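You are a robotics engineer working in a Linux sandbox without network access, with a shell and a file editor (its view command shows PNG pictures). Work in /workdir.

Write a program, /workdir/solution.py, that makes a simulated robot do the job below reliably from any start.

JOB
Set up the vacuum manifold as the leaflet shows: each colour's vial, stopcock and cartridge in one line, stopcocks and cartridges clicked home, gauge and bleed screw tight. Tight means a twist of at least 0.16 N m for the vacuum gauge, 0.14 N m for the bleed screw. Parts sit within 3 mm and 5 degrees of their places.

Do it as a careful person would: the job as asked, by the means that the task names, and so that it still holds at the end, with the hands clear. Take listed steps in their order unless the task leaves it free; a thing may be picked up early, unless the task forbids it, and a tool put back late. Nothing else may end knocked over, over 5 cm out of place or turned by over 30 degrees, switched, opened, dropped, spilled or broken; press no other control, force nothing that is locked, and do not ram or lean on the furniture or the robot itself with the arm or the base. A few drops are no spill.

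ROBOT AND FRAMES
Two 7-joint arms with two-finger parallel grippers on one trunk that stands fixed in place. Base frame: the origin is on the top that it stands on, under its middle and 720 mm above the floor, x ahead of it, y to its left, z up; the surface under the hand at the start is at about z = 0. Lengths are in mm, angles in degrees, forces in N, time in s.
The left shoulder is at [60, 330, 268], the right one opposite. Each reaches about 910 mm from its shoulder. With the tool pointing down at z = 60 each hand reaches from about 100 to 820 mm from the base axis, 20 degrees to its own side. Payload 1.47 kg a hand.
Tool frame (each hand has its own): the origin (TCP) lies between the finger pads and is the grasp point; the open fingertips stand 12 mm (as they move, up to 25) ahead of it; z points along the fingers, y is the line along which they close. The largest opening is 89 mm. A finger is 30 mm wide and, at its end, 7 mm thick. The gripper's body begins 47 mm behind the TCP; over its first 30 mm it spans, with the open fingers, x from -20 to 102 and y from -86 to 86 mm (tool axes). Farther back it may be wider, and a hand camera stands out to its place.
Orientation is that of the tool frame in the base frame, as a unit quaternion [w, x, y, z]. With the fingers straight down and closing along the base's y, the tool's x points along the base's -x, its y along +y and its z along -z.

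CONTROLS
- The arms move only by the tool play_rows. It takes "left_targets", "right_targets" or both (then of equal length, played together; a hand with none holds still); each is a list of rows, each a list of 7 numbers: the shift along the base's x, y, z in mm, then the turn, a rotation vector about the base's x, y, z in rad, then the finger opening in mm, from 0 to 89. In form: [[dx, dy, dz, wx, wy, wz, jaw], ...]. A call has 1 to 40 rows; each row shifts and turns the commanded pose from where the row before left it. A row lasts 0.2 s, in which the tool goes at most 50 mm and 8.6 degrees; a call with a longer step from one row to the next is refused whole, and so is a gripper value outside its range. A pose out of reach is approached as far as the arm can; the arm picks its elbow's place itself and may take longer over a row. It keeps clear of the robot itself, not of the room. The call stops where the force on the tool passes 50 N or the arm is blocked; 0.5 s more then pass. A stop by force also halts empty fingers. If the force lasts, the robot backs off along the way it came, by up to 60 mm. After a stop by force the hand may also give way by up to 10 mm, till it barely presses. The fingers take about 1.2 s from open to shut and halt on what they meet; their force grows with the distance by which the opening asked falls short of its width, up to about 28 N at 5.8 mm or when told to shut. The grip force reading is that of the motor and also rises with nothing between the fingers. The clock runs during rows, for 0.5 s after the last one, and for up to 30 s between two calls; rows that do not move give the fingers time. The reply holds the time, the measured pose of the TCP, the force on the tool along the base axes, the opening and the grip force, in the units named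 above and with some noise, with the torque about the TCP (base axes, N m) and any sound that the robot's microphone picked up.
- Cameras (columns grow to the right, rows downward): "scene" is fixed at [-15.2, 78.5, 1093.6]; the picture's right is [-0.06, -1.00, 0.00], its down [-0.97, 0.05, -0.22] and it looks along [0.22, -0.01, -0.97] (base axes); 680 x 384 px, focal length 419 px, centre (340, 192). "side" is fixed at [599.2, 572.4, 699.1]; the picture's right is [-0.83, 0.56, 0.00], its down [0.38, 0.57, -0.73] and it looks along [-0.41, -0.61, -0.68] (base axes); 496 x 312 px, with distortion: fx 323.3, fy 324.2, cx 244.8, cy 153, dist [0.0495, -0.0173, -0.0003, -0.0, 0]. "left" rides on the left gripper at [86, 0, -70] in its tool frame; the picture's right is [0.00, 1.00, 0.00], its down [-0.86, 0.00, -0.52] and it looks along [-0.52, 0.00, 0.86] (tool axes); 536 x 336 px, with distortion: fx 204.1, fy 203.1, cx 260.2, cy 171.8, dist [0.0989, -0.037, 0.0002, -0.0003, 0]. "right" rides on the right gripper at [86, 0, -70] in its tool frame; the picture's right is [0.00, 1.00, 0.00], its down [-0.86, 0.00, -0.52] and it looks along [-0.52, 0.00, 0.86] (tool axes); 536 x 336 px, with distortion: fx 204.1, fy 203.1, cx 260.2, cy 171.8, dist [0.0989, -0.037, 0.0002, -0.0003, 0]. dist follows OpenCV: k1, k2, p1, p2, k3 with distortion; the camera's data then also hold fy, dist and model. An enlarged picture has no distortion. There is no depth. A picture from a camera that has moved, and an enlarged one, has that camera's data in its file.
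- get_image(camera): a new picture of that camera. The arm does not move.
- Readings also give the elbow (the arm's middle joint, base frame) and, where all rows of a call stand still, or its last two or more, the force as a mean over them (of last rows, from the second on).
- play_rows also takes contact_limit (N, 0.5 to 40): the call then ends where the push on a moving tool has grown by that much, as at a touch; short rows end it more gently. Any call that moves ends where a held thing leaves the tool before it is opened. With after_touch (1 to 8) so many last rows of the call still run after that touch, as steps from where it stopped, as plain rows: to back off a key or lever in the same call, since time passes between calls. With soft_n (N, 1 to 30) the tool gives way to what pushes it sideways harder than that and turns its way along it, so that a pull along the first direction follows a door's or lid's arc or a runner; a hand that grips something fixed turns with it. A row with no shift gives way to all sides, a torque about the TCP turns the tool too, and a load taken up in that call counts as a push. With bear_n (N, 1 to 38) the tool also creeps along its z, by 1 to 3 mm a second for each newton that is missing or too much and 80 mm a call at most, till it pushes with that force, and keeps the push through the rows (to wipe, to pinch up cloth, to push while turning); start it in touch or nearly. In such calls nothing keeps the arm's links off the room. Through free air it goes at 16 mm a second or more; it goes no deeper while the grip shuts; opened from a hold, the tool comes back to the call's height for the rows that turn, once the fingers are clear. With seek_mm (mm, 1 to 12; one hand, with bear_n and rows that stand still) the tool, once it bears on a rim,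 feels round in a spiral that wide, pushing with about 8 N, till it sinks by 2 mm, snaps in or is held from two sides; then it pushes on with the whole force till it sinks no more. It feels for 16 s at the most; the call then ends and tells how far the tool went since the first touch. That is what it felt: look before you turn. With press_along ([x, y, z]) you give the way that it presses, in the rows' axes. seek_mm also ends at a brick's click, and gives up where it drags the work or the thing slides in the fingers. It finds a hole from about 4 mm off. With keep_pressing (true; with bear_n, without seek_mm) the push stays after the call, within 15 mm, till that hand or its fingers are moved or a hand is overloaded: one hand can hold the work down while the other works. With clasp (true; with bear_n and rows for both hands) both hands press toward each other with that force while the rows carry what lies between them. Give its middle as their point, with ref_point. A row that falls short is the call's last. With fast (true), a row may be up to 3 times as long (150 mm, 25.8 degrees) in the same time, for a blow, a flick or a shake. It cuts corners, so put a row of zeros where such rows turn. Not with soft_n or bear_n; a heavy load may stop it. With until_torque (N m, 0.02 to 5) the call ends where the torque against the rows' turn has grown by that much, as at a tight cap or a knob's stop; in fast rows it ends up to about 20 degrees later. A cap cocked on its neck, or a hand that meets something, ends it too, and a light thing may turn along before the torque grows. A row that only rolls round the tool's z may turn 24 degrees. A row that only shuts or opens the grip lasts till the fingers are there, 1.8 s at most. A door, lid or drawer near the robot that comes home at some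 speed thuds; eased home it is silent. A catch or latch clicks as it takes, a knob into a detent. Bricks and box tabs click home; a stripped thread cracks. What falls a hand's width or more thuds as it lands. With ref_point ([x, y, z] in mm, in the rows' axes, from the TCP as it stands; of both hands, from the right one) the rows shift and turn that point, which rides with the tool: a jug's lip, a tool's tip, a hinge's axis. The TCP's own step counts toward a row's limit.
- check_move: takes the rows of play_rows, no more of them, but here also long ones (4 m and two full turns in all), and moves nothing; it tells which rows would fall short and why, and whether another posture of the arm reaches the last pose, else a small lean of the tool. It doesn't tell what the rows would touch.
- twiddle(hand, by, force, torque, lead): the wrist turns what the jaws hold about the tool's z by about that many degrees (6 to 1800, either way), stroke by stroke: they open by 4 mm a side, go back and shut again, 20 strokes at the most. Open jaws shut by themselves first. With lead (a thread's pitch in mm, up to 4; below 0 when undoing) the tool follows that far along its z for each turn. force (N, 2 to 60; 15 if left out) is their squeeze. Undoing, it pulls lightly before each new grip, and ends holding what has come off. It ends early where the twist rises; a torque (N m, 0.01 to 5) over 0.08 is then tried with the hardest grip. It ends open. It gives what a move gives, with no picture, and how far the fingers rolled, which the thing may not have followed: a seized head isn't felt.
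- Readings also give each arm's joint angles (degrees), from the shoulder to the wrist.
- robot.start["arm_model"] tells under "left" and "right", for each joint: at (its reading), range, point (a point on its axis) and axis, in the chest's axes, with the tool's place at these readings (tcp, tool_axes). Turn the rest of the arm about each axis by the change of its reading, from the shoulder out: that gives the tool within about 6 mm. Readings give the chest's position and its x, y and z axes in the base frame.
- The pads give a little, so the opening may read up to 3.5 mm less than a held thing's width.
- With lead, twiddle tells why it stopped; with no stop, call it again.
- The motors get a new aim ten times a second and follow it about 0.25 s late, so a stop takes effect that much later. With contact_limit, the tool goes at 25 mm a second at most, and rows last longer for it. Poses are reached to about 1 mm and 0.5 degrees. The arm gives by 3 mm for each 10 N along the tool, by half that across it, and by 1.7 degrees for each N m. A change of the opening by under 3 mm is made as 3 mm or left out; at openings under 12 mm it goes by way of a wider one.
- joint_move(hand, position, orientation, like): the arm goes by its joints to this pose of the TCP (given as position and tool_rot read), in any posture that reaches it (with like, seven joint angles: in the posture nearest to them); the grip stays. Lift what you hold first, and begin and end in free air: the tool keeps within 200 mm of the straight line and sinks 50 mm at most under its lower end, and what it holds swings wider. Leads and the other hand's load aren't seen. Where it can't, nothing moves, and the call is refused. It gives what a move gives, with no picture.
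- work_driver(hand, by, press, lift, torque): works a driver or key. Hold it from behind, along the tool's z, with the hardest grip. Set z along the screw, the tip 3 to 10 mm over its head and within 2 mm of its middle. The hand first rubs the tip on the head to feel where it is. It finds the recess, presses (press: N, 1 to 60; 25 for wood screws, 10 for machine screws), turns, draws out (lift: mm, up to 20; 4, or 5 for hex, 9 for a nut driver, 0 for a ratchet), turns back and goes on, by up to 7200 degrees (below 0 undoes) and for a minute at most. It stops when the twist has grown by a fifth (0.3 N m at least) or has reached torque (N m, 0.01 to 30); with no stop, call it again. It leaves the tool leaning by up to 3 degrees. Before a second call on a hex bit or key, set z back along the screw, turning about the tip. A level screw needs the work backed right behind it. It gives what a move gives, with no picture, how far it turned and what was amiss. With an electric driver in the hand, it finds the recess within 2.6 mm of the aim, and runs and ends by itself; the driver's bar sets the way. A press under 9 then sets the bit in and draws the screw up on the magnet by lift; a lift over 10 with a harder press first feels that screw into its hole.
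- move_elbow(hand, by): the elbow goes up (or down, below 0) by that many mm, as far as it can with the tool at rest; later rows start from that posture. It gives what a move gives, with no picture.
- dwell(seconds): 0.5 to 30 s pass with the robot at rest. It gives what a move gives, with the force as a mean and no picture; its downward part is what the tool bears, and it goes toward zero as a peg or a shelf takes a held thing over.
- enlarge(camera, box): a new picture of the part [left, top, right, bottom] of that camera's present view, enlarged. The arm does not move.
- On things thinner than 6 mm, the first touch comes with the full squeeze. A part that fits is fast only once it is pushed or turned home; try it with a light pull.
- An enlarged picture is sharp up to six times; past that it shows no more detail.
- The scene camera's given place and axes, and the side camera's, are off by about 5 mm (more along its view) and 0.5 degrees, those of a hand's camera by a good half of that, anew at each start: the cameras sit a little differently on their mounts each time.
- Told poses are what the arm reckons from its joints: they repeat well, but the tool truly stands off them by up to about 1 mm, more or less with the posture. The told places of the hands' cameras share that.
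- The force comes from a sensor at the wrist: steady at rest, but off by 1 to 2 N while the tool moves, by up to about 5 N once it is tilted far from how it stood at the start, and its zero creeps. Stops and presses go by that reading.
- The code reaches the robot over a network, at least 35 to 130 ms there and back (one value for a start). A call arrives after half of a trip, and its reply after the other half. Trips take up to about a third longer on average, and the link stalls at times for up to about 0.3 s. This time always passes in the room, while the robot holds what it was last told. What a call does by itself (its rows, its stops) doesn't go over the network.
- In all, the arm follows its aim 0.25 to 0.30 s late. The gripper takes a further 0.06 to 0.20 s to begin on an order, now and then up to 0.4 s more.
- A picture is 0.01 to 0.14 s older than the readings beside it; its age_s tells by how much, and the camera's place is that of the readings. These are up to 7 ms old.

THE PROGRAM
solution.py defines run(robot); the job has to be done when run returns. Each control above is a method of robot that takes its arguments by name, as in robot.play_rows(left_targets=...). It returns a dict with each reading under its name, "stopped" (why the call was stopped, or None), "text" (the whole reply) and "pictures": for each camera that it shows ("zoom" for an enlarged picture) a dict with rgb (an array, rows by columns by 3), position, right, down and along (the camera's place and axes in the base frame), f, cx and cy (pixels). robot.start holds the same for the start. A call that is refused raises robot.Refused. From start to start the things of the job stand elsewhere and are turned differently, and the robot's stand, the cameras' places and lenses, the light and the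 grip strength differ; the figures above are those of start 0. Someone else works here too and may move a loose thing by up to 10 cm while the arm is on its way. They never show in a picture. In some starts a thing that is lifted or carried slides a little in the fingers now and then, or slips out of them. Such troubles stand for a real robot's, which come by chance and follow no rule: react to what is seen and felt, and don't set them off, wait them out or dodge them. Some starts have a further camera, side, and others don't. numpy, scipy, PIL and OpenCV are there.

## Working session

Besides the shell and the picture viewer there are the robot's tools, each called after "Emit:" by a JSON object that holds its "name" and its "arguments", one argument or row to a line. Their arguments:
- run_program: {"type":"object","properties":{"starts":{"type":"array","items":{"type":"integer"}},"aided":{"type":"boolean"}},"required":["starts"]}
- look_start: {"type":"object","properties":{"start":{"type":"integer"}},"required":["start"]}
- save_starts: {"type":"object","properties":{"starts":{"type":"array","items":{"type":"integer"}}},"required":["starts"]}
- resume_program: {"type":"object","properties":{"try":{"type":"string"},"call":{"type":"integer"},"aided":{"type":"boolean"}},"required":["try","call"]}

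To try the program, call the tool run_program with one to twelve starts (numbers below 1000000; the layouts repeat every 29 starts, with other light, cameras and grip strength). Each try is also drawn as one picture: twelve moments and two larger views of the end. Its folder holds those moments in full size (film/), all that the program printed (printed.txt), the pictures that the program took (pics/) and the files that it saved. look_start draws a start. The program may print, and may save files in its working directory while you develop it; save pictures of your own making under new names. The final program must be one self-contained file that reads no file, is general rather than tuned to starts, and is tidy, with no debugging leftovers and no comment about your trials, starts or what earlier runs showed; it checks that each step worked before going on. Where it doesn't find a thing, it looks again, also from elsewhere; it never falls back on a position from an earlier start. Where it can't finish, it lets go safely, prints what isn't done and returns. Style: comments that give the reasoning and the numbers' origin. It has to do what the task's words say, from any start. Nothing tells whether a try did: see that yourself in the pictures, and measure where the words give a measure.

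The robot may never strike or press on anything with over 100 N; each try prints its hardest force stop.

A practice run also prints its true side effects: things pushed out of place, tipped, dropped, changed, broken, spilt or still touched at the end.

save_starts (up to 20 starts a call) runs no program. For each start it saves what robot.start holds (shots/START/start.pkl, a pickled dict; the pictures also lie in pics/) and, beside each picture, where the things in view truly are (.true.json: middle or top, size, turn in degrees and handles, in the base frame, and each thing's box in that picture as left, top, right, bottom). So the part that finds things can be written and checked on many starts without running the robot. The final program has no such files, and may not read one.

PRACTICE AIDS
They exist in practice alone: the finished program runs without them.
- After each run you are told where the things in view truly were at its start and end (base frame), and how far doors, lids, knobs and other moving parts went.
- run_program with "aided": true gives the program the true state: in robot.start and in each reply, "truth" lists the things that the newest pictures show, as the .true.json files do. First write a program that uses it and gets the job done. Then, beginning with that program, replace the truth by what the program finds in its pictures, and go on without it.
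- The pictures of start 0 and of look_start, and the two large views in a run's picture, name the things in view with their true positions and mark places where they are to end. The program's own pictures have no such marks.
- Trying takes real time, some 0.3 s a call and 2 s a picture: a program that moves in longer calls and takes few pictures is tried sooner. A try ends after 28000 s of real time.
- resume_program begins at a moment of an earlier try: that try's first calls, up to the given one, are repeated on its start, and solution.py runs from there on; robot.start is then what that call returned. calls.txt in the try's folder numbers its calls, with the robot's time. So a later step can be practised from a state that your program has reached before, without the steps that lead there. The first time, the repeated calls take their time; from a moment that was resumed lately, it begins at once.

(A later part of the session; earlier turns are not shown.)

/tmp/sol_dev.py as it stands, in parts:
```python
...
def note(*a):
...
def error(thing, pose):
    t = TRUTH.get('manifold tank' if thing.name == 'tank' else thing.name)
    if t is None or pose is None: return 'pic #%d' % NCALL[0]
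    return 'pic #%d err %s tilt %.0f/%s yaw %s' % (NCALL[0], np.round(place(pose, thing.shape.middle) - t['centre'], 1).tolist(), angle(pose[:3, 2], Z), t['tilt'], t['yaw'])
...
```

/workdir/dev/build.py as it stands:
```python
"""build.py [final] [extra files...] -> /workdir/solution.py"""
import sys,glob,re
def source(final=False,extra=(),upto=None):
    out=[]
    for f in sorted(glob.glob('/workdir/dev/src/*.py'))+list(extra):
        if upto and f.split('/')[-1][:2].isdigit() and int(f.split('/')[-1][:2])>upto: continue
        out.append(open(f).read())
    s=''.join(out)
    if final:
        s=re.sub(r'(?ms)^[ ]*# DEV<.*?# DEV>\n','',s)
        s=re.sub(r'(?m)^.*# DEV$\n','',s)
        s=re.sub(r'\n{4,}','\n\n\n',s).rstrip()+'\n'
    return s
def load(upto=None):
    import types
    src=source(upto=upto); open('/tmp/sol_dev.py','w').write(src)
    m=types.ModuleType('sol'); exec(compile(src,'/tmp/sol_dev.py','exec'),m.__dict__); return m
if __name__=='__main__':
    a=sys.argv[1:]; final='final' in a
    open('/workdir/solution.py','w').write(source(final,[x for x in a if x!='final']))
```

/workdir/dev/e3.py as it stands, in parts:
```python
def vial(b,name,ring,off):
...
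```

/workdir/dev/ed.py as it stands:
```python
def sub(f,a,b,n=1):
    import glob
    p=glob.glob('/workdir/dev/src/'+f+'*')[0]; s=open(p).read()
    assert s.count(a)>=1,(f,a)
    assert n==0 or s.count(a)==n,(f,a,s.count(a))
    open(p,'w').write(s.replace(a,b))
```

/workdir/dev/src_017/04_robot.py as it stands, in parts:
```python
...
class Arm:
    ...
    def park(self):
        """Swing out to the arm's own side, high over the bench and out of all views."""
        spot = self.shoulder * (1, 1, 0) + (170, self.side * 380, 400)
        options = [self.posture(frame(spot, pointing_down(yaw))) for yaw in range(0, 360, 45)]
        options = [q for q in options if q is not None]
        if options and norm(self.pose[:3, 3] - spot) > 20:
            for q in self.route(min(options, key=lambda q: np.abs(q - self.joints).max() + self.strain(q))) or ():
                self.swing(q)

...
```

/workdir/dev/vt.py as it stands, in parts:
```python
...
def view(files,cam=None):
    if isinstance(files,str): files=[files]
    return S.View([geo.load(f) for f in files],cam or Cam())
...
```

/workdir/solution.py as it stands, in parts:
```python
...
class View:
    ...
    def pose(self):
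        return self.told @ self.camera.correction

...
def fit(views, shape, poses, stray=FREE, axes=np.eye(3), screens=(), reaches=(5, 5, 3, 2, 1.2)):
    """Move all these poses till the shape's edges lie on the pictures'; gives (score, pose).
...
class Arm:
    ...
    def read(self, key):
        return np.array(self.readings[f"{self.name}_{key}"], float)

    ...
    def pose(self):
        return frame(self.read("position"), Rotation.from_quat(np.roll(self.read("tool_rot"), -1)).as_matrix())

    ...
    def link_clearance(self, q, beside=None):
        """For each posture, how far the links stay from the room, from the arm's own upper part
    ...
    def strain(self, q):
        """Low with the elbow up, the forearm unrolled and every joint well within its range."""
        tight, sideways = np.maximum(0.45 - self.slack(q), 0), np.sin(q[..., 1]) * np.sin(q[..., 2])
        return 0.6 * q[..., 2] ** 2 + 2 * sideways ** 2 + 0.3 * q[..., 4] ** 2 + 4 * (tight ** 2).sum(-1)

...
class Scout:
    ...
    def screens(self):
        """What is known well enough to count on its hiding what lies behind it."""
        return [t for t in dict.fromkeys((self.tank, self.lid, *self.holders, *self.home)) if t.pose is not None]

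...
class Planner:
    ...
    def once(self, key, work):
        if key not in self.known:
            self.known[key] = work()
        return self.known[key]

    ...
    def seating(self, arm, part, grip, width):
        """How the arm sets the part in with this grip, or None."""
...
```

```bash
cd /workdir && python - <<'E'
import sys; sys.path.insert(0,'dev')
from ed import sub
sub('05', """pose is None else pose


    # -- the manifold""", """pose is None else pose

    # -- the manifold""")
E
python dev/build.py final; awk 'length>120 {print NR": "$0}' solution.py
python - <<'E'
import ast,builtins,collections
s=open('/workdir/solution.py').read(); t=ast.parse(s)
names=collections.Counter(); attrs=collections.Counter()
for n in ast.walk(t):
    if isinstance(n,ast.Name) and isinstance(n.ctx,ast.Load): names[n.id]+=1
    if isinstance(n,ast.Attribute) and isinstance(n.ctx,ast.Load): attrs[n.attr]+=1
for n in ast.walk(t):
    if isinstance(n,(ast.FunctionDef,ast.ClassDef)) and not n.name.startswith('__') and not names[n.name] and not attrs[n.name]: print('unused def',n.name)
    if isinstance(n,ast.Attribute) and isinstance(n.ctx,ast.Store) and not attrs[n.attr]: print('unused attr',n.attr,n.lineno)
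    if isinstance(n,ast.FunctionDef):
        loads={m.id for m in ast.walk(n) if isinstance(m,ast.Name) and isinstance(m.ctx,ast.Load)}
        for m in ast.walk(n):
            if isinstance(m,ast.Name) and isinstance(m.ctx,ast.Store) and m.id not in loads and m.id!='_': print('unused var',n.name,m.id,m.lineno)
        for a in n.args.args:
            if a.arg not in loads and a.arg!='self': print('unused arg',n.name,a.arg)
for n in t.body:
    if isinstance(n,ast.Assign):
        for m in ast.walk(n):
            if isinstance(m,ast.Name) and isinstance(m.ctx,ast.Store) and not names[m.id]: print('unused global',m.id)
    if isinstance(n,(ast.Import,ast.ImportFrom)):
        for a in n.names:
            if not names[a.asname or a.name]: print('unused import',a.name)
stores={n.id for n in ast.walk(t) if isinstance(n,ast.Name) and isinstance(n.ctx,ast.Store)}|{n.name for n in ast.walk(t) if isinstance(n,(ast.FunctionDef,ast.ClassDef))}|{a.arg for n in ast.walk(t) if isinstance(n,ast.arguments) for a in n.args+n.kwonlyargs+[x for x in (n.vararg,n.kwarg) if x]}|{a.asname or a.name for n in ast.walk(t) if isinstance(n,(ast.Import,ast.ImportFrom)) for a in n.names}|{n.name for n in ast.walk(t) if isinstance(n,ast.ExceptHandler)}
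print('undefined',[k for k in names if k not in stores and not hasattr(builtins,k)])
E
```

```text
942:         options = sorted((q for q in options if q is not None), key=lambda q: np.abs(q - self.joints).max() + self.strain(q))
1272:         score, pose = fit(views, vial.shape, poses, (0.7, 0.7, 0.5, 8, 8, 1), screens=self.screens(), reaches=(3, 3, 2, 1.2))
1322:                 slope, c, axes = np.zeros((len(points), len(spreads))), 6 * cameras.index(view.camera), view.pose[:3, :3]
1744:             seating = self.once((taker, part, depth, keyed * roll), lambda: self.seating(taker, part, held.grip, held.width))
1781:             yield (20 - min(giver.link_clearance(np.array(ours)).min(), taker.link_clearance(np.array(theirs)).min())) / 10
unused def run
unused arg apart tool
unused arg from_behind tool
undefined []
```

```bash
cd /workdir && python - <<'E'
import sys; sys.path.insert(0,'dev')
from ed import sub
sub('04', """        options = sorted((q for q in options if q is not None), key=lambda q: np.abs(q - self.joints).max() + self.strain(q))
        for q in options[:3]:
""", """        options = [q for q in options if q is not None]
        for q in sorted(options, key=lambda q: np.abs(q - self.joints).max() + self.strain(q))[:3]:
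""")
sub('05', """        score, pose = fit(views, vial.shape, poses, (0.7, 0.7, 0.5, 8, 8, 1), screens=self.screens(), reaches=(3, 3, 2, 1.2))
        note('in_ring', vial.name, score, pose, error(vial, pose))  # DEV
        return score, pose
""", """        return fit(views, vial.shape, poses, (0.7, 0.7, 0.5, 8, 8, 1), screens=self.screens(), reaches=(3, 3, 2, 1.2))
""")
sub('05', """                slope, c, axes = np.zeros((len(points), len(spreads))), 6 * cameras.index(view.camera), view.pose[:3, :3]
""", """                slope = np.zeros((len(points), len(spreads)))
                c, axes = 6 * cameras.index(view.camera), view.pose[:3, :3]
""")
sub('06', """            seating = self.once((taker, part, depth, keyed * roll), lambda: self.seating(taker, part, held.grip, held.width))
""", """            seating = self.once((taker, part, depth, keyed * roll),
                                lambda: self.seating(taker, part, held.grip, held.width))
""")
sub('06', """            yield (20 - min(giver.link_clearance(np.array(ours)).min(), taker.link_clearance(np.array(theirs)).min())) / 10
""", """            yield (20 - min(*giver.link_clearance(np.array(ours)), *taker.link_clearance(np.array(theirs)))) / 10
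""")
E
python dev/build.py final; awk 'length>120 {print NR": "$0}' solution.py; python -c "import solution; print('ok')"; rm -rf dev/src_034; cp -r dev/src dev/src_034; cp solution.py dev/final_034.py; tail -5 solution.py
```

```text
ok
        print("Not done: " + ", ".join(missing) if missing else "The manifold is set up.")


def run(robot):
    Job(robot).work()
```

Emit:
{"name": "run_program", "arguments": {
  "starts": [300,301,302,303,304,305,306,307,308,309,310,311],
  "aided": false
}}

```text
start 300: the program ran to its end; ended at 1557 s after 824 calls; force stops 0; side effects: none; picture: runs/034_start300/film.png
truly, at the start (base frame, mm): manifold lid middle [160.0, 56.0, 19.0], turned -95.0 degrees; red collection vial middle [309.0, 279.0, 42.0], turned -63.0 degrees; yellow collection vial middle [227.0, 237.0, 42.0], turned -63.0 degrees; green collection vial middle [350.0, 300.0, 42.0], turned -63.0 degrees; blue collection vial middle [268.0, 258.0, 42.0], turned -63.0 degrees; vacuum gauge middle [303.0, -420.0, 19.0], turned -103.0 degrees; bleed screw middle [372.0, -404.0, 15.0], turned -107.0 degrees; red stopcock middle [470.0, -180.0, 6.0], turned -49.0 degrees; yellow stopcock middle [476.0, -333.0, 6.0], turned -41.0 degrees; green stopcock middle [249.0, -404.0, 6.0], turned 160.0 degrees; blue stopcock middle [445.0, -58.0, 5.0], turned 131.0 degrees; red cartridge middle [165.0, -138.0, 9.0], turned 94.0 degrees; yellow cartridge middle [213.0, -142.0, 9.0], turned -131.0 degrees; green cartridge middle [278.0, -138.0, 9.0], turned 166.0 degrees; blue cartridge middle [200.0, -267.0, 9.0], turned 67.0 degrees; leaflet middle [609.0, 10.0, 133.0], turned -90.0 degrees
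truly, at the end (base frame, mm): manifold lid middle [330.0, 10.0, 105.0], turned -90.0 degrees; red collection vial middle [324.0, 73.0, 45.0], turned 113.0 degrees; yellow collection vial middle [324.0, 30.0, 45.0], turned 158.0 degrees; green collection vial middle [324.0, -11.0, 45.0], turned 90.0 degrees; blue collection vial middle [324.0, -53.0, 45.0], turned 141.0 degrees; vacuum gauge middle [324.0, 116.0, 122.0], turned 104.0 degrees; bleed screw middle [324.0, -96.0, 118.0], turned -151.0 degrees; red stopcock middle [321.0, 73.0, 118.0], turned -90.0 degrees; yellow stopcock middle [321.0, 31.0, 118.0], turned -89.0 degrees; green stopcock middle [321.0, -11.0, 118.0], turned -89.0 degrees; blue stopcock middle [321.0, -53.0, 118.0], turned -84.0 degrees; red cartridge middle [324.0, 73.0, 162.0], turned -136.0 degrees; yellow cartridge middle [324.0, 31.0, 162.0], turned -121.0 degrees; green cartridge middle [324.0, -11.0, 162.0], turned -89.0 degrees; blue cartridge middle [324.0, -53.0, 162.0], turned -61.0 degrees; pump head middle [320.0, -750.0, 62.0], turned -90.0 degrees
the fingers didn't get the yellow stopcock right
the fingers met something on their way to the yellow cartridge
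the left arm was stopped on its way: stopped (left hand): the held thing left the tool; the commanded pose is now the measured one
The manifold is set up.

start 301: the program ran to its end; ended at 1450 s after 777 calls; force stops 0; side effects: none; picture: runs/034_start301/film.png
truly, at the start (base frame, mm): manifold lid middle [210.0, 162.0, 19.0], turned 0.0 degrees; red collection vial middle [369.0, 275.0, 42.0], turned -83.0 degrees; yellow collection vial middle [278.0, 264.0, 42.0], turned -83.0 degrees; green collection vial middle [415.0, 281.0, 42.0], turned -83.0 degrees; blue collection vial middle [323.0, 269.0, 42.0], turned -83.0 degrees; vacuum gauge middle [192.0, -410.0, 20.0], turned -2.0 degrees; bleed screw middle [400.0, -202.0, 15.0], turned 145.0 degrees; red stopcock middle [194.0, -145.0, 6.0], turned 105.0 degrees; yellow stopcock middle [385.0, -6.0, 6.0], turned 12.0 degrees; green stopcock middle [203.0, -82.0, 6.0], turned 99.0 degrees; blue stopcock middle [163.0, -230.0, 6.0], turned -137.0 degrees; red cartridge middle [352.0, 35.0, 9.0], turned 63.0 degrees; yellow cartridge middle [389.0, -126.0, 9.0], turned 50.0 degrees; green cartridge middle [58.0, -197.0, 9.0], turned 109.0 degrees; blue cartridge middle [407.0, -465.0, 9.0], turned -21.0 degrees; leaflet middle [537.0, -113.0, 133.0], turned -89.0 degrees
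truly, at the end (base frame, mm): manifold lid middle [280.0, -40.0, 105.0], turned -90.0 degrees; red collection vial middle [275.0, 24.0, 45.0], turned 72.0 degrees; yellow collection vial middle [275.0, -19.0, 45.0], turned -106.0 degrees; green collection vial middle [274.0, -61.0, 45.0], turned -33.0 degrees; blue collection vial middle [274.0, -102.0, 45.0], turned -64.0 degrees; vacuum gauge middle [274.0, 66.0, 122.0], turned -41.0 degrees; bleed screw middle [274.0, -146.0, 118.0], turned 175.0 degrees; red stopcock middle [271.0, 23.0, 118.0], turned -90.0 degrees; yellow stopcock middle [271.0, -19.0, 118.0], turned -90.0 degrees; green stopcock middle [271.0, -61.0, 118.0], turned -91.0 degrees; blue stopcock middle [271.0, -103.0, 118.0], turned -90.0 degrees; red cartridge middle [274.0, 22.0, 162.0], turned -141.0 degrees; yellow cartridge middle [274.0, -19.0, 162.0], turned 90.0 degrees; green cartridge middle [274.0, -61.0, 162.0], turned -94.0 degrees; blue cartridge middle [274.0, -103.0, 162.0], turned -91.0 degrees; pump head middle [270.0, -800.0, 62.0], turned -90.0 degrees
the fingers met something on their way to the vacuum gauge
The manifold is set up.

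start 302: the program ran to its end; ended at 1524 s after 845 calls; force stops 0; side effects: none; picture: runs/034_start302/film.png
truly, at the start (base frame, mm): manifold lid middle [263.0, 131.0, 19.0], turned 3.0 degrees; red collection vial middle [355.0, 280.0, 42.0], turned -55.0 degrees; yellow collection vial middle [279.0, 228.0, 42.0], turned -55.0 degrees; green collection vial middle [393.0, 306.0, 42.0], turned -55.0 degrees; blue collection vial middle [317.0, 254.0, 42.0], turned -55.0 degrees; vacuum gauge middle [270.0, -527.0, 19.0], turned 167.0 degrees; bleed screw middle [375.0, -88.0, 15.0], turned -137.0 degrees; red stopcock middle [135.0, -169.0, 5.0], turned -165.0 degrees; yellow stopcock middle [348.0, -190.0, 6.0], turned -24.0 degrees; green stopcock middle [344.0, -522.0, 6.0], turned 54.0 degrees; blue stopcock middle [92.0, -411.0, 5.0], turned -57.0 degrees; red cartridge middle [392.0, -39.0, 9.0], turned 171.0 degrees; yellow cartridge middle [186.0, -23.0, 9.0], turned -101.0 degrees; green cartridge middle [185.0, -195.0, 9.0], turned -113.0 degrees; blue cartridge middle [426.0, -306.0, 9.0], turned 96.0 degrees; manifold tank middle [280.0, -90.0, 46.0], turned -90.0 degrees
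truly, at the end (base frame, mm): manifold lid middle [279.0, -90.0, 105.0], turned -90.0 degrees; red collection vial middle [274.0, -26.0, 45.0], turned -159.0 degrees; yellow collection vial middle [274.0, -70.0, 45.0], turned -92.0 degrees; green collection vial middle [274.0, -111.0, 45.0], turned -49.0 degrees; blue collection vial middle [274.0, -152.0, 45.0], turned 167.0 degrees; vacuum gauge middle [274.0, 16.0, 122.0], turned 170.0 degrees; bleed screw middle [273.0, -196.0, 118.0], turned 49.0 degrees; red stopcock middle [271.0, -27.0, 118.0], turned -90.0 degrees; yellow stopcock middle [271.0, -69.0, 118.0], turned -91.0 degrees; green stopcock middle [271.0, -111.0, 118.0], turned -91.0 degrees; blue stopcock middle [271.0, -153.0, 118.0], turned -90.0 degrees; red cartridge middle [273.0, -27.0, 162.0], turned 90.0 degrees; yellow cartridge middle [273.0, -70.0, 162.0], turned -91.0 degrees; green cartridge middle [273.0, -111.0, 162.0], turned -75.0 degrees; blue cartridge middle [273.0, -154.0, 162.0], turned 93.0 degrees; pump head middle [270.0, -850.0, 62.0], turned -90.0 degrees
The manifold is set up.

start 303: the program crashed; ended at 954 s after 506 calls; force stops 0; side effects: sp cock blue is still touched; picture: runs/034_start303/film.png
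truly, at the start (base frame, mm): manifold lid middle [350.0, 310.0, 19.0], turned -173.0 degrees; red collection vial middle [411.0, 432.0, 42.0], turned -109.0 degrees; yellow collection vial middle [324.0, 462.0, 42.0], turned -109.0 degrees; green collection vial middle [454.0, 417.0, 42.0], turned -109.0 degrees; blue collection vial middle [367.0, 447.0, 42.0], turned -109.0 degrees; vacuum gauge middle [212.0, 106.0, 19.0], turned 153.0 degrees; bleed screw middle [502.0, -197.0, 15.0], turned 71.0 degrees; red stopcock middle [125.0, 90.0, 5.0], turned -112.0 degrees; yellow stopcock middle [421.0, -294.0, 6.0], turned 154.0 degrees; green stopcock middle [95.0, -76.0, 5.0], turned 108.0 degrees; blue stopcock middle [95.0, -118.0, 6.0], turned 47.0 degrees; red cartridge middle [440.0, 75.0, 9.0], turned -168.0 degrees; yellow cartridge middle [239.0, 7.0, 9.0], turned 133.0 degrees; green cartridge middle [122.0, -210.0, 9.0], turned 1.0 degrees; blue cartridge middle [317.0, -311.0, 9.0], turned 147.0 degrees; fittings holder middle [320.0, -145.0, 8.0], turned -90.0 degrees
truly, at the end (base frame, mm): manifold lid middle [331.0, 109.0, 130.0], turned -90.0 degrees; red collection vial middle [324.0, 173.0, 45.0], turned 2.0 degrees; yellow collection vial middle [325.0, 131.0, 45.0], turned 79.0 degrees; green collection vial middle [324.0, 89.0, 45.0], turned 38.0 degrees; blue collection vial middle [325.0, 47.0, 45.0], turned 105.0 degrees; vacuum gauge middle [325.0, 216.0, 138.0], turned -153.0 degrees; bleed screw middle [325.0, 4.0, 152.0], turned 143.0 degrees; red stopcock middle [322.0, 173.0, 138.0], turned -89.0 degrees; yellow stopcock middle [322.0, 131.0, 142.0], turned -90.0 degrees; green stopcock middle [95.0, -76.0, 5.0], turned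 108.0 degrees; blue stopcock middle [322.0, 47.0, 149.0], turned -91.0 degrees; red cartridge middle [440.0, 75.0, 9.0], turned -168.0 degrees; yellow cartridge middle [239.0, 7.0, 9.0], turned 133.0 degrees; green cartridge middle [122.0, -210.0, 9.0], turned 1.0 degrees; blue cartridge middle [317.0, -311.0, 9.0], turned 147.0 degrees; manifold tank middle [330.0, 110.0, 46.0], turned -90.0 degrees
the blue stopcock didn't go in
Traceback (most recent call last):
  File "solution.py", line 2351, in run
    Job(robot).work()
    ~~~~~~~~~~~~~~~^^
  File "solution.py", line 2343, in work
    if not self.do_step([p for p in scout.parts + [scout.lid] if p.kind in kinds]):
           ~~~~~~~~~~~~^^^^^^^^^^^^^^^^^^^^^^^^^^^^^^^^^^^^^^^^^^^^^^^^^^^^^^^^^^^
  File "solution.py", line 2315, in do_step
    self.advance(part)
    ~~~~~~~~~~~~^^^^^^
  File "solution.py", line 2276, in advance
    return self.set_in(arm, seating)
           ~~~~~~~~~~~^^^^^^^^^^^^^^
  File "solution.py", line 2146, in set_in
    scout.follow(arm, place(scout.seat(part, 0), part.mouth * Z if part is not scout.lid else -45 * Z))
    ~~~~~~~~~~~~^^^^^^^^^^^^^^^^^^^^^^^^^^^^^^^^^^^^^^^^^^^^^^^^^^^^^^^^^^^^^^^^^^^^^^^^^^^^^^^^^^^^^^^
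  File "solution.py", line 1521, in follow
    top.pose = self.find_line(top, self.overviews(round_, [arm.other]))
               ~~~~~~~~~~~~~~^^^^^^^^^^^^^^^^^^^^^^^^^^^^^^^^^^^^^^^^^^
  File "solution.py", line 1098, in find_line
    found += [fit([view], thing.shape, pose, LEVEL, screens=self.home) for pose in poses[:40]]
              ~~~^^^^^^^^^^^^^^^^^^^^^^^^^^^^^^^^^^^^^^^^^^^^^^^^^^^^^
  File "solution.py", line 541, in fit
    np.concatenate, zip(*[find_edges(v, shape, poses, reach, screens) for v in views]))
                          ~~~~~~~~~~^^^^^^^^^^^^^^^^^^^^^^^^^^^^^^^^^
  File "solution.py", line 492, in find_edges
    aside = norm(np.cross(screen.middle - origins[0], unit(view.eye - origins[0])))
                          ^^^^^^^^^^^^^
  File "solution.py", line 234, in middle
    return place(self.pose, self.shape.middle)
  File "solution.py", line 69, in place
    return np.asarray(points, float) @ pose[:3, :3].T + pose[:3, 3]
                                       ~~~~^^^^^^^^
TypeError: 'NoneType' object is not subscriptable

start 304: the program ran to its end; ended at 1486 s after 823 calls; force stops 0; side effects: none; picture: runs/034_start304/film.png
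truly, at the start (base frame, mm): manifold lid middle [304.0, 203.0, 19.0], turned -3.0 degrees; red collection vial middle [456.0, 337.0, 42.0], turned -87.0 degrees; yellow collection vial middle [364.0, 331.0, 42.0], turned -87.0 degrees; green collection vial middle [502.0, 339.0, 42.0], turned -87.0 degrees; blue collection vial middle [410.0, 334.0, 42.0], turned -87.0 degrees; vacuum gauge middle [220.0, -25.0, 19.0], turned -74.0 degrees; bleed screw middle [465.0, -286.0, 15.0], turned 88.0 degrees; red stopcock middle [396.0, -62.0, 6.0], turned 15.0 degrees; yellow stopcock middle [134.0, -58.0, 6.0], turned 7.0 degrees; green stopcock middle [263.0, -100.0, 6.0], turned -154.0 degrees; blue stopcock middle [483.0, -76.0, 6.0], turned -172.0 degrees; red cartridge middle [118.0, -124.0, 9.0], turned 115.0 degrees; yellow cartridge middle [435.0, -160.0, 9.0], turned -40.0 degrees; green cartridge middle [423.0, 87.0, 9.0], turned -161.0 degrees; blue cartridge middle [151.0, 72.0, 9.0], turned 10.0 degrees; manifold tank middle [330.0, 10.0, 46.0], turned -90.0 degrees
truly, at the end (base frame, mm): manifold lid middle [330.0, 10.0, 105.0], turned -90.0 degrees; red collection vial middle [324.0, 73.0, 45.0], turned 129.0 degrees; yellow collection vial middle [323.0, 31.0, 45.0], turned 179.0 degrees; green collection vial middle [323.0, -11.0, 45.0], turned 90.0 degrees; blue collection vial middle [325.0, -53.0, 45.0], turned 132.0 degrees; vacuum gauge middle [324.0, 116.0, 122.0], turned -172.0 degrees; bleed screw middle [324.0, -96.0, 118.0], turned -152.0 degrees; red stopcock middle [321.0, 73.0, 118.0], turned -91.0 degrees; yellow stopcock middle [321.0, 31.0, 118.0], turned -89.0 degrees; green stopcock middle [321.0, -11.0, 118.0], turned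 -91.0 degrees; blue stopcock middle [321.0, -53.0, 118.0], turned -91.0 degrees; red cartridge middle [324.0, 73.0, 162.0], turned 91.0 degrees; yellow cartridge middle [324.0, 31.0, 162.0], turned -90.0 degrees; green cartridge middle [324.0, -11.0, 162.0], turned -71.0 degrees; blue cartridge middle [324.0, -53.0, 162.0], turned -92.0 degrees; pump head middle [320.0, -750.0, 62.0], turned -90.0 degrees
the fingers didn't get the vacuum gauge right
The manifold is set up.

start 305: the program ran to its end; ended at 1444 s after 778 calls; force stops 0; side effects: none; picture: runs/034_start305/film.png
truly, at the start (base frame, mm): manifold lid middle [133.0, 591.0, 19.0], turned -77.0 degrees; red collection vial middle [433.0, 652.0, 42.0], turned -112.0 degrees; yellow collection vial middle [348.0, 687.0, 42.0], turned -112.0 degrees; green collection vial middle [475.0, 635.0, 42.0], turned -112.0 degrees; blue collection vial middle [390.0, 670.0, 42.0], turned -112.0 degrees; vacuum gauge middle [122.0, 101.0, 19.0], turned 52.0 degrees; bleed screw middle [466.0, 33.0, 15.0], turned -45.0 degrees; red stopcock middle [265.0, 383.0, 6.0], turned 119.0 degrees; yellow stopcock middle [304.0, -91.0, 5.0], turned 0.0 degrees; green stopcock middle [445.0, 237.0, 6.0], turned -169.0 degrees; blue stopcock middle [460.0, 315.0, 6.0], turned 171.0 degrees; red cartridge middle [222.0, 205.0, 9.0], turned 79.0 degrees; yellow cartridge middle [432.0, 392.0, 9.0], turned -133.0 degrees; green cartridge middle [202.0, 389.0, 9.0], turned -80.0 degrees; blue cartridge middle [159.0, -33.0, 9.0], turned -119.0 degrees; fittings holder middle [320.0, 55.0, 8.0], turned -90.0 degrees
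truly, at the end (base frame, mm): manifold lid middle [330.0, 310.0, 105.0], turned -90.0 degrees; red collection vial middle [324.0, 372.0, 45.0], turned 82.0 degrees; yellow collection vial middle [323.0, 331.0, 45.0], turned -128.0 degrees; green collection vial middle [324.0, 289.0, 45.0], turned -37.0 degrees; blue collection vial middle [323.0, 247.0, 45.0], turned 143.0 degrees; vacuum gauge middle [324.0, 416.0, 122.0], turned 107.0 degrees; bleed screw middle [324.0, 204.0, 118.0], turned 69.0 degrees; red stopcock middle [321.0, 373.0, 118.0], turned -90.0 degrees; yellow stopcock middle [321.0, 331.0, 118.0], turned -90.0 degrees; green stopcock middle [321.0, 289.0, 118.0], turned -89.0 degrees; blue stopcock middle [321.0, 247.0, 118.0], turned -91.0 degrees; red cartridge middle [324.0, 373.0, 162.0], turned -101.0 degrees; yellow cartridge middle [324.0, 331.0, 162.0], turned -105.0 degrees; green cartridge middle [324.0, 289.0, 162.0], turned -89.0 degrees; blue cartridge middle [324.0, 247.0, 162.0], turned 6.0 degrees; scrap tray middle [300.0, -670.0, 11.0], turned -93.0 degrees
the fingers didn't get the bleed screw right
The manifold is set up.

start 306: the program ran to its end; ended at 1373 s after 775 calls; force stops 0; side effects: none; picture: runs/034_start306/film.png
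truly, at the start (base frame, mm): manifold lid middle [280.0, 121.0, 19.0], turned -8.0 degrees; red collection vial middle [350.0, 277.0, 42.0], turned -84.0 degrees; yellow collection vial middle [258.0, 267.0, 42.0], turned -84.0 degrees; green collection vial middle [396.0, 282.0, 42.0], turned -84.0 degrees; blue collection vial middle [304.0, 272.0, 42.0], turned -84.0 degrees; vacuum gauge middle [204.0, -113.0, 19.0], turned -96.0 degrees; bleed screw middle [259.0, -533.0, 15.0], turned 34.0 degrees; red stopcock middle [113.0, -125.0, 6.0], turned 82.0 degrees; yellow stopcock middle [186.0, -291.0, 6.0], turned 156.0 degrees; green stopcock middle [444.0, -331.0, 5.0], turned 42.0 degrees; blue stopcock middle [481.0, -438.0, 6.0], turned 54.0 degrees; red cartridge middle [444.0, -93.0, 9.0], turned -39.0 degrees; yellow cartridge middle [429.0, -228.0, 9.0], turned 2.0 degrees; green cartridge middle [229.0, -192.0, 9.0], turned 86.0 degrees; blue cartridge middle [203.0, -433.0, 9.0], turned -167.0 degrees; fittings holder middle [320.0, -345.0, 8.0], turned -90.0 degrees
truly, at the end (base frame, mm): manifold lid middle [329.0, -90.0, 105.0], turned -90.0 degrees; red collection vial middle [324.0, -26.0, 45.0], turned -94.0 degrees; yellow collection vial middle [325.0, -69.0, 45.0], turned 116.0 degrees; green collection vial middle [324.0, -111.0, 45.0], turned 92.0 degrees; blue collection vial middle [324.0, -153.0, 45.0], turned 40.0 degrees; vacuum gauge middle [323.0, 16.0, 122.0], turned 176.0 degrees; bleed screw middle [324.0, -196.0, 118.0], turned -58.0 degrees; red stopcock middle [321.0, -27.0, 118.0], turned -89.0 degrees; yellow stopcock middle [321.0, -69.0, 118.0], turned -90.0 degrees; green stopcock middle [321.0, -111.0, 118.0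], turned -90.0 degrees; blue stopcock middle [321.0, -153.0, 118.0], turned -90.0 degrees; red cartridge middle [323.0, -27.0, 162.0], turned -15.0 degrees; yellow cartridge middle [323.0, -69.0, 162.0], turned 69.0 degrees; green cartridge middle [324.0, -112.0, 162.0], turned -90.0 degrees; blue cartridge middle [324.0, -153.0, 162.0], turned -106.0 degrees; pump head middle [320.0, -850.0, 62.0], turned -90.0 degrees
The manifold is set up.

start 307: the program ran to its end; ended at 1367 s after 767 calls; force stops 0; side effects: none; picture: runs/034_start307/film.png
truly, at the start (base frame, mm): manifold lid middle [226.0, 438.0, 19.0], turned 2.0 degrees; red collection vial middle [359.0, 536.0, 42.0], turned -93.0 degrees; yellow collection vial middle [267.0, 541.0, 42.0], turned -93.0 degrees; green collection vial middle [405.0, 534.0, 42.0], turned -93.0 degrees; blue collection vial middle [313.0, 538.0, 42.0], turned -93.0 degrees; vacuum gauge middle [144.0, -41.0, 19.0], turned 121.0 degrees; bleed screw middle [279.0, -105.0, 23.0], turned -26.0 degrees; red stopcock middle [411.0, 115.0, 6.0], turned -42.0 degrees; yellow stopcock middle [445.0, 309.0, 6.0], turned -34.0 degrees; green stopcock middle [260.0, 111.0, 6.0], turned -120.0 degrees; blue stopcock middle [452.0, 172.0, 6.0], turned 155.0 degrees; red cartridge middle [353.0, 58.0, 9.0], turned 174.0 degrees; yellow cartridge middle [144.0, 81.0, 9.0], turned 83.0 degrees; green cartridge middle [511.0, -89.0, 9.0], turned -74.0 degrees; blue cartridge middle [143.0, -161.0, 9.0], turned 70.0 degrees; vial holder middle [336.0, 537.0, 13.0], turned -93.0 degrees
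truly, at the end (base frame, mm): manifold lid middle [330.0, 210.0, 105.0], turned -90.0 degrees; red collection vial middle [324.0, 273.0, 45.0], turned -37.0 degrees; yellow collection vial middle [323.0, 231.0, 45.0], turned -93.0 degrees; green collection vial middle [324.0, 190.0, 45.0], turned -16.0 degrees; blue collection vial middle [324.0, 147.0, 45.0], turned -177.0 degrees; vacuum gauge middle [324.0, 316.0, 122.0], turned -108.0 degrees; bleed screw middle [325.0, 104.0, 118.0], turned 57.0 degrees; red stopcock middle [321.0, 273.0, 118.0], turned -90.0 degrees; yellow stopcock middle [322.0, 231.0, 118.0], turned -90.0 degrees; green stopcock middle [322.0, 189.0, 118.0], turned -92.0 degrees; blue stopcock middle [322.0, 147.0, 118.0], turned -92.0 degrees; red cartridge middle [324.0, 272.0, 161.0], turned -165.0 degrees; yellow cartridge middle [324.0, 231.0, 162.0], turned 91.0 degrees; green cartridge middle [325.0, 188.0, 162.0], turned -90.0 degrees; blue cartridge middle [324.0, 147.0, 162.0], turned -92.0 degrees; pump head middle [320.0, -550.0, 62.0], turned -90.0 degrees
The manifold is set up.

start 308: the program ran to its end; ended at 1372 s after 756 calls; force stops 0; side effects: none; picture: runs/034_start308/film.png
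truly, at the start (base frame, mm): manifold lid middle [284.0, 417.0, 19.0], turned 165.0 degrees; red collection vial middle [372.0, 539.0, 42.0], turned -92.0 degrees; yellow collection vial middle [280.0, 542.0, 42.0], turned -92.0 degrees; green collection vial middle [418.0, 537.0, 42.0], turned -92.0 degrees; blue collection vial middle [326.0, 541.0, 42.0], turned -92.0 degrees; vacuum gauge middle [475.0, -64.0, 19.0], turned 123.0 degrees; bleed screw middle [169.0, -54.0, 15.0], turned -55.0 degrees; red stopcock middle [212.0, -233.0, 6.0], turned 64.0 degrees; yellow stopcock middle [232.0, 173.0, 6.0], turned -51.0 degrees; green stopcock middle [399.0, 106.0, 6.0], turned 51.0 degrees; blue stopcock middle [429.0, 337.0, 6.0], turned -79.0 degrees; red cartridge middle [169.0, 189.0, 9.0], turned 75.0 degrees; yellow cartridge middle [170.0, 88.0, 9.0], turned 32.0 degrees; green cartridge middle [142.0, -136.0, 9.0], turned 145.0 degrees; blue cartridge middle [419.0, -184.0, 9.0], turned 0.0 degrees; fittings holder middle [320.0, -45.0, 8.0], turned -90.0 degrees
truly, at the end (base frame, mm): manifold lid middle [330.0, 210.0, 105.0], turned -90.0 degrees; red collection vial middle [325.0, 273.0, 45.0], turned 75.0 degrees; yellow collection vial middle [324.0, 231.0, 45.0], turned -74.0 degrees; green collection vial middle [323.0, 189.0, 45.0], turned 54.0 degrees; blue collection vial middle [324.0, 147.0, 45.0], turned 120.0 degrees; vacuum gauge middle [324.0, 316.0, 122.0], turned 174.0 degrees; bleed screw middle [323.0, 104.0, 118.0], turned -100.0 degrees; red stopcock middle [321.0, 273.0, 118.0], turned -90.0 degrees; yellow stopcock middle [321.0, 231.0, 118.0], turned -92.0 degrees; green stopcock middle [321.0, 189.0, 118.0], turned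 -90.0 degrees; blue stopcock middle [321.0, 147.0, 118.0], turned -90.0 degrees; red cartridge middle [324.0, 273.0, 162.0], turned -84.0 degrees; yellow cartridge middle [324.0, 230.0, 162.0], turned 91.0 degrees; green cartridge middle [323.0, 189.0, 162.0], turned -91.0 degrees; blue cartridge middle [324.0, 147.0, 162.0], turned 1.0 degrees; pump head middle [320.0, -550.0, 62.0], turned -90.0 degrees
The manifold is set up.

start 309: the program ran to its end; ended at 1509 s after 799 calls; force stops 0; side effects: none; picture: runs/034_start309/film.png
truly, at the start (base frame, mm): manifold lid middle [444.0, 104.0, 19.0], turned 95.0 degrees; red collection vial middle [262.0, 144.0, 42.0], turned -110.0 degrees; yellow collection vial middle [176.0, 175.0, 42.0], turned -110.0 degrees; green collection vial middle [305.0, 128.0, 42.0], turned -110.0 degrees; blue collection vial middle [219.0, 159.0, 42.0], turned -110.0 degrees; vacuum gauge middle [183.0, -9.0, 19.0], turned -46.0 degrees; bleed screw middle [459.0, -69.0, 15.0], turned -100.0 degrees; red stopcock middle [486.0, -214.0, 6.0], turned -152.0 degrees; yellow stopcock middle [180.0, -234.0, 6.0], turned 157.0 degrees; green stopcock middle [198.0, -78.0, 6.0], turned -39.0 degrees; blue stopcock middle [474.0, -447.0, 5.0], turned 118.0 degrees; red cartridge middle [147.0, -87.0, 9.0], turned 26.0 degrees; yellow cartridge middle [520.0, -320.0, 9.0], turned -53.0 degrees; green cartridge middle [475.0, -147.0, 9.0], turned -77.0 degrees; blue cartridge middle [423.0, -154.0, 9.0], turned -99.0 degrees; leaflet middle [609.0, -40.0, 133.0], turned -90.0 degrees
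truly, at the end (base frame, mm): manifold lid middle [329.0, -40.0, 105.0], turned -90.0 degrees; red collection vial middle [324.0, 24.0, 45.0], turned -140.0 degrees; yellow collection vial middle [324.0, -19.0, 45.0], turned 149.0 degrees; green collection vial middle [323.0, -61.0, 45.0], turned 115.0 degrees; blue collection vial middle [324.0, -102.0, 45.0], turned -86.0 degrees; vacuum gauge middle [324.0, 66.0, 122.0], turned -49.0 degrees; bleed screw middle [323.0, -146.0, 118.0], turned -165.0 degrees; red stopcock middle [321.0, 23.0, 118.0], turned -90.0 degrees; yellow stopcock middle [321.0, -19.0, 118.0], turned -93.0 degrees; green stopcock middle [321.0, -61.0, 118.0], turned -92.0 degrees; blue stopcock middle [320.0, -103.0, 118.0], turned -91.0 degrees; red cartridge middle [324.0, 23.0, 162.0], turned -92.0 degrees; yellow cartridge middle [323.0, -19.0, 162.0], turned 75.0 degrees; green cartridge middle [323.0, -61.0, 162.0], turned -90.0 degrees; blue cartridge middle [322.0, -104.0, 162.0], turned 88.0 degrees; pump head middle [320.0, -800.0, 62.0], turned -90.0 degrees
the right arm was stopped on its way: stopped (right hand): the held thing left the tool; the commanded pose is now the measured one
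The manifold is set up.

start 310: the program ran to its end; ended at 2514 s after 1380 calls; force stops 0; side effects: none; picture: runs/034_start310/film.png
truly, at the start (base frame, mm): manifold lid middle [260.0, 202.0, 19.0], turned -175.0 degrees; red collection vial middle [392.0, 346.0, 42.0], turned -109.0 degrees; yellow collection vial middle [305.0, 375.0, 42.0], turned -109.0 degrees; green collection vial middle [435.0, 331.0, 42.0], turned -109.0 degrees; blue collection vial middle [348.0, 361.0, 42.0], turned -109.0 degrees; vacuum gauge middle [445.0, -112.0, 19.0], turned 114.0 degrees; bleed screw middle [134.0, -244.0, 15.0], turned 175.0 degrees; red stopcock middle [132.0, -153.0, 5.0], turned -48.0 degrees; yellow stopcock middle [464.0, 200.0, 6.0], turned -150.0 degrees; green stopcock middle [116.0, 26.0, 5.0], turned -58.0 degrees; blue stopcock middle [234.0, -425.0, 5.0], turned 43.0 degrees; red cartridge middle [502.0, -300.0, 9.0], turned -95.0 degrees; yellow cartridge middle [249.0, -339.0, 9.0], turned 178.0 degrees; green cartridge middle [430.0, -315.0, 9.0], turned -28.0 degrees; blue cartridge middle [236.0, -5.0, 9.0], turned 106.0 degrees; manifold tank middle [330.0, 10.0, 46.0], turned -90.0 degrees
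truly, at the end (base frame, mm): manifold lid middle [330.0, 10.0, 105.0], turned -90.0 degrees; red collection vial middle [324.0, 73.0, 45.0], turned 20.0 degrees; yellow collection vial middle [324.0, 31.0, 45.0], turned -151.0 degrees; green collection vial middle [324.0, -11.0, 45.0], turned -49.0 degrees; blue collection vial middle [324.0, -53.0, 45.0], turned -75.0 degrees; vacuum gauge middle [324.0, 116.0, 122.0], turned -172.0 degrees; bleed screw middle [59.0, -215.0, 15.0], turned -18.0 degrees; red stopcock middle [132.0, -153.0, 5.0], turned -48.0 degrees; yellow stopcock middle [464.0, 200.0, 6.0], turned -150.0 degrees; green stopcock middle [116.0, 26.0, 5.0], turned -58.0 degrees; blue stopcock middle [234.0, -425.0, 5.0], turned 43.0 degrees; red cartridge middle [502.0, -300.0, 9.0], turned -95.0 degrees; yellow cartridge middle [249.0, -339.0, 9.0], turned 178.0 degrees; green cartridge middle [430.0, -315.0, 9.0], turned -28.0 degrees; blue cartridge middle [236.0, -5.0, 9.0], turned 106.0 degrees; fittings holder middle [320.0, -245.0, 8.0], turned -90.0 degrees
the right arm can't reach all the way
the right arm can't reach all the way
the bleed screw isn't where it was
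the bleed screw can't be found
the bleed screw can't be found
the fingers didn't get the bleed screw right
the fingers didn't get the bleed screw right
the bleed screw can't be found
the bleed screw can't be found
the bleed screw isn't where it was
the bleed screw isn't where it was
the bleed screw isn't where it was
Not done: red stopcock, yellow stopcock, green stopcock, blue stopcock, red cartridge, yellow cartridge, green cartridge, blue cartridge, bleed screw

start 311: the program ran to its end; ended at 1378 s after 763 calls; force stops 0; side effects: none; picture: runs/034_start311/film.png
truly, at the start (base frame, mm): manifold lid middle [297.0, 118.0, 19.0], turned -6.0 degrees; red collection vial middle [332.0, 253.0, 42.0], turned -78.0 degrees; yellow collection vial middle [242.0, 234.0, 42.0], turned -78.0 degrees; green collection vial middle [377.0, 263.0, 42.0], turned -78.0 degrees; blue collection vial middle [287.0, 244.0, 42.0], turned -78.0 degrees; vacuum gauge middle [327.0, -480.0, 19.0], turned -47.0 degrees; bleed screw middle [402.0, -246.0, 15.0], turned -137.0 degrees; red stopcock middle [431.0, -138.0, 5.0], turned 165.0 degrees; yellow stopcock middle [240.0, -182.0, 6.0], turned 68.0 degrees; green stopcock middle [158.0, -303.0, 6.0], turned 12.0 degrees; blue stopcock middle [448.0, -123.0, 6.0], turned 58.0 degrees; red cartridge middle [87.0, -186.0, 9.0], turned 7.0 degrees; yellow cartridge middle [198.0, -95.0, 9.0], turned -80.0 degrees; green cartridge middle [439.0, -34.0, 9.0], turned -9.0 degrees; blue cartridge middle [465.0, -192.0, 9.0], turned 104.0 degrees; fittings holder middle [320.0, -345.0, 8.0], turned -90.0 degrees
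truly, at the end (base frame, mm): manifold lid middle [330.0, -91.0, 105.0], turned -90.0 degrees; red collection vial middle [325.0, -28.0, 45.0], turned 124.0 degrees; yellow collection vial middle [324.0, -69.0, 45.0], turned -74.0 degrees; green collection vial middle [324.0, -111.0, 45.0], turned 167.0 degrees; blue collection vial middle [325.0, -153.0, 45.0], turned -120.0 degrees; vacuum gauge middle [324.0, 15.0, 122.0], turned -17.0 degrees; bleed screw middle [324.0, -197.0, 118.0], turned -170.0 degrees; red stopcock middle [321.0, -28.0, 118.0], turned -89.0 degrees; yellow stopcock middle [321.0, -70.0, 118.0], turned -89.0 degrees; green stopcock middle [321.0, -112.0, 118.0], turned -91.0 degrees; blue stopcock middle [321.0, -154.0, 118.0], turned -88.0 degrees; red cartridge middle [324.0, -28.0, 162.0], turned -91.0 degrees; yellow cartridge middle [324.0, -70.0, 162.0], turned 10.0 degrees; green cartridge middle [324.0, -112.0, 162.0], turned -89.0 degrees; blue cartridge middle [324.0, -154.0, 162.0], turned -90.0 degrees; pump head middle [320.0, -850.0, 62.0], turned -90.0 degrees
the fingers didn't get the green stopcock right
The manifold is set up.
```

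```bash
cd /workdir && ls runs/034_start303 && wc -l runs/034_start303/calls.txt && tail -60 runs/034_start303/calls.txt | cut -c1-260
```

```text
calls.txt
film
film.png
pics
printed.txt
solution.py
506 runs/034_start303/calls.txt
447 895.7 s play_rows
448 896.9 s play_rows
449 898.4 s play_rows
450 900.1 s joint_move
451 902.4 s joint_move
452 908.8 s joint_move
453 910.2 s joint_move
454 910.3 s check_move
455 911.1 s play_rows
456 911.2 s enlarge
457 911.5 s enlarge
458 912.5 s play_rows
459 913.5 s dwell
460 915.8 s play_rows
461 916.6 s play_rows
462 919.2 s play_rows
463 922.6 s play_rows
464 922.7 s enlarge
465 925.4 s play_rows
466 928.0 s play_rows
467 928.9 s play_rows
468 929.8 s play_rows
469 930.6 s play_rows
470 930.7 s enlarge
471 932.2 s play_rows
472 932.4 s enlarge
473 933.4 s play_rows
474 934.4 s play_rows
475 935.9 s joint_move
476 936.0 s check_move
477 936.8 s play_rows
478 937.0 s enlarge
479 940.1 s joint_move
480 940.2 s enlarge
481 940.4 s enlarge
482 940.5 s enlarge
483 940.6 s enlarge
484 940.7 s enlarge
485 940.8 s enlarge
486 944.9 s joint_move
487 945.0 s enlarge
488 945.1 s enlarge
489 945.2 s enlarge
490 945.3 s enlarge
491 945.4 s enlarge
492 945.5 s enlarge
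493 949.3 s joint_move
494 949.4 s enlarge
495 949.5 s enlarge
496 949.7 s enlarge
497 949.8 s enlarge
498 949.9 s enlarge
499 950.0 s enlarge
500 953.2 s joint_move
501 953.3 s enlarge
502 953.4 s enlarge
503 953.5 s enlarge
504 953.6 s enlarge
505 953.7 s enlarge
506 953.8 s enlarge
```

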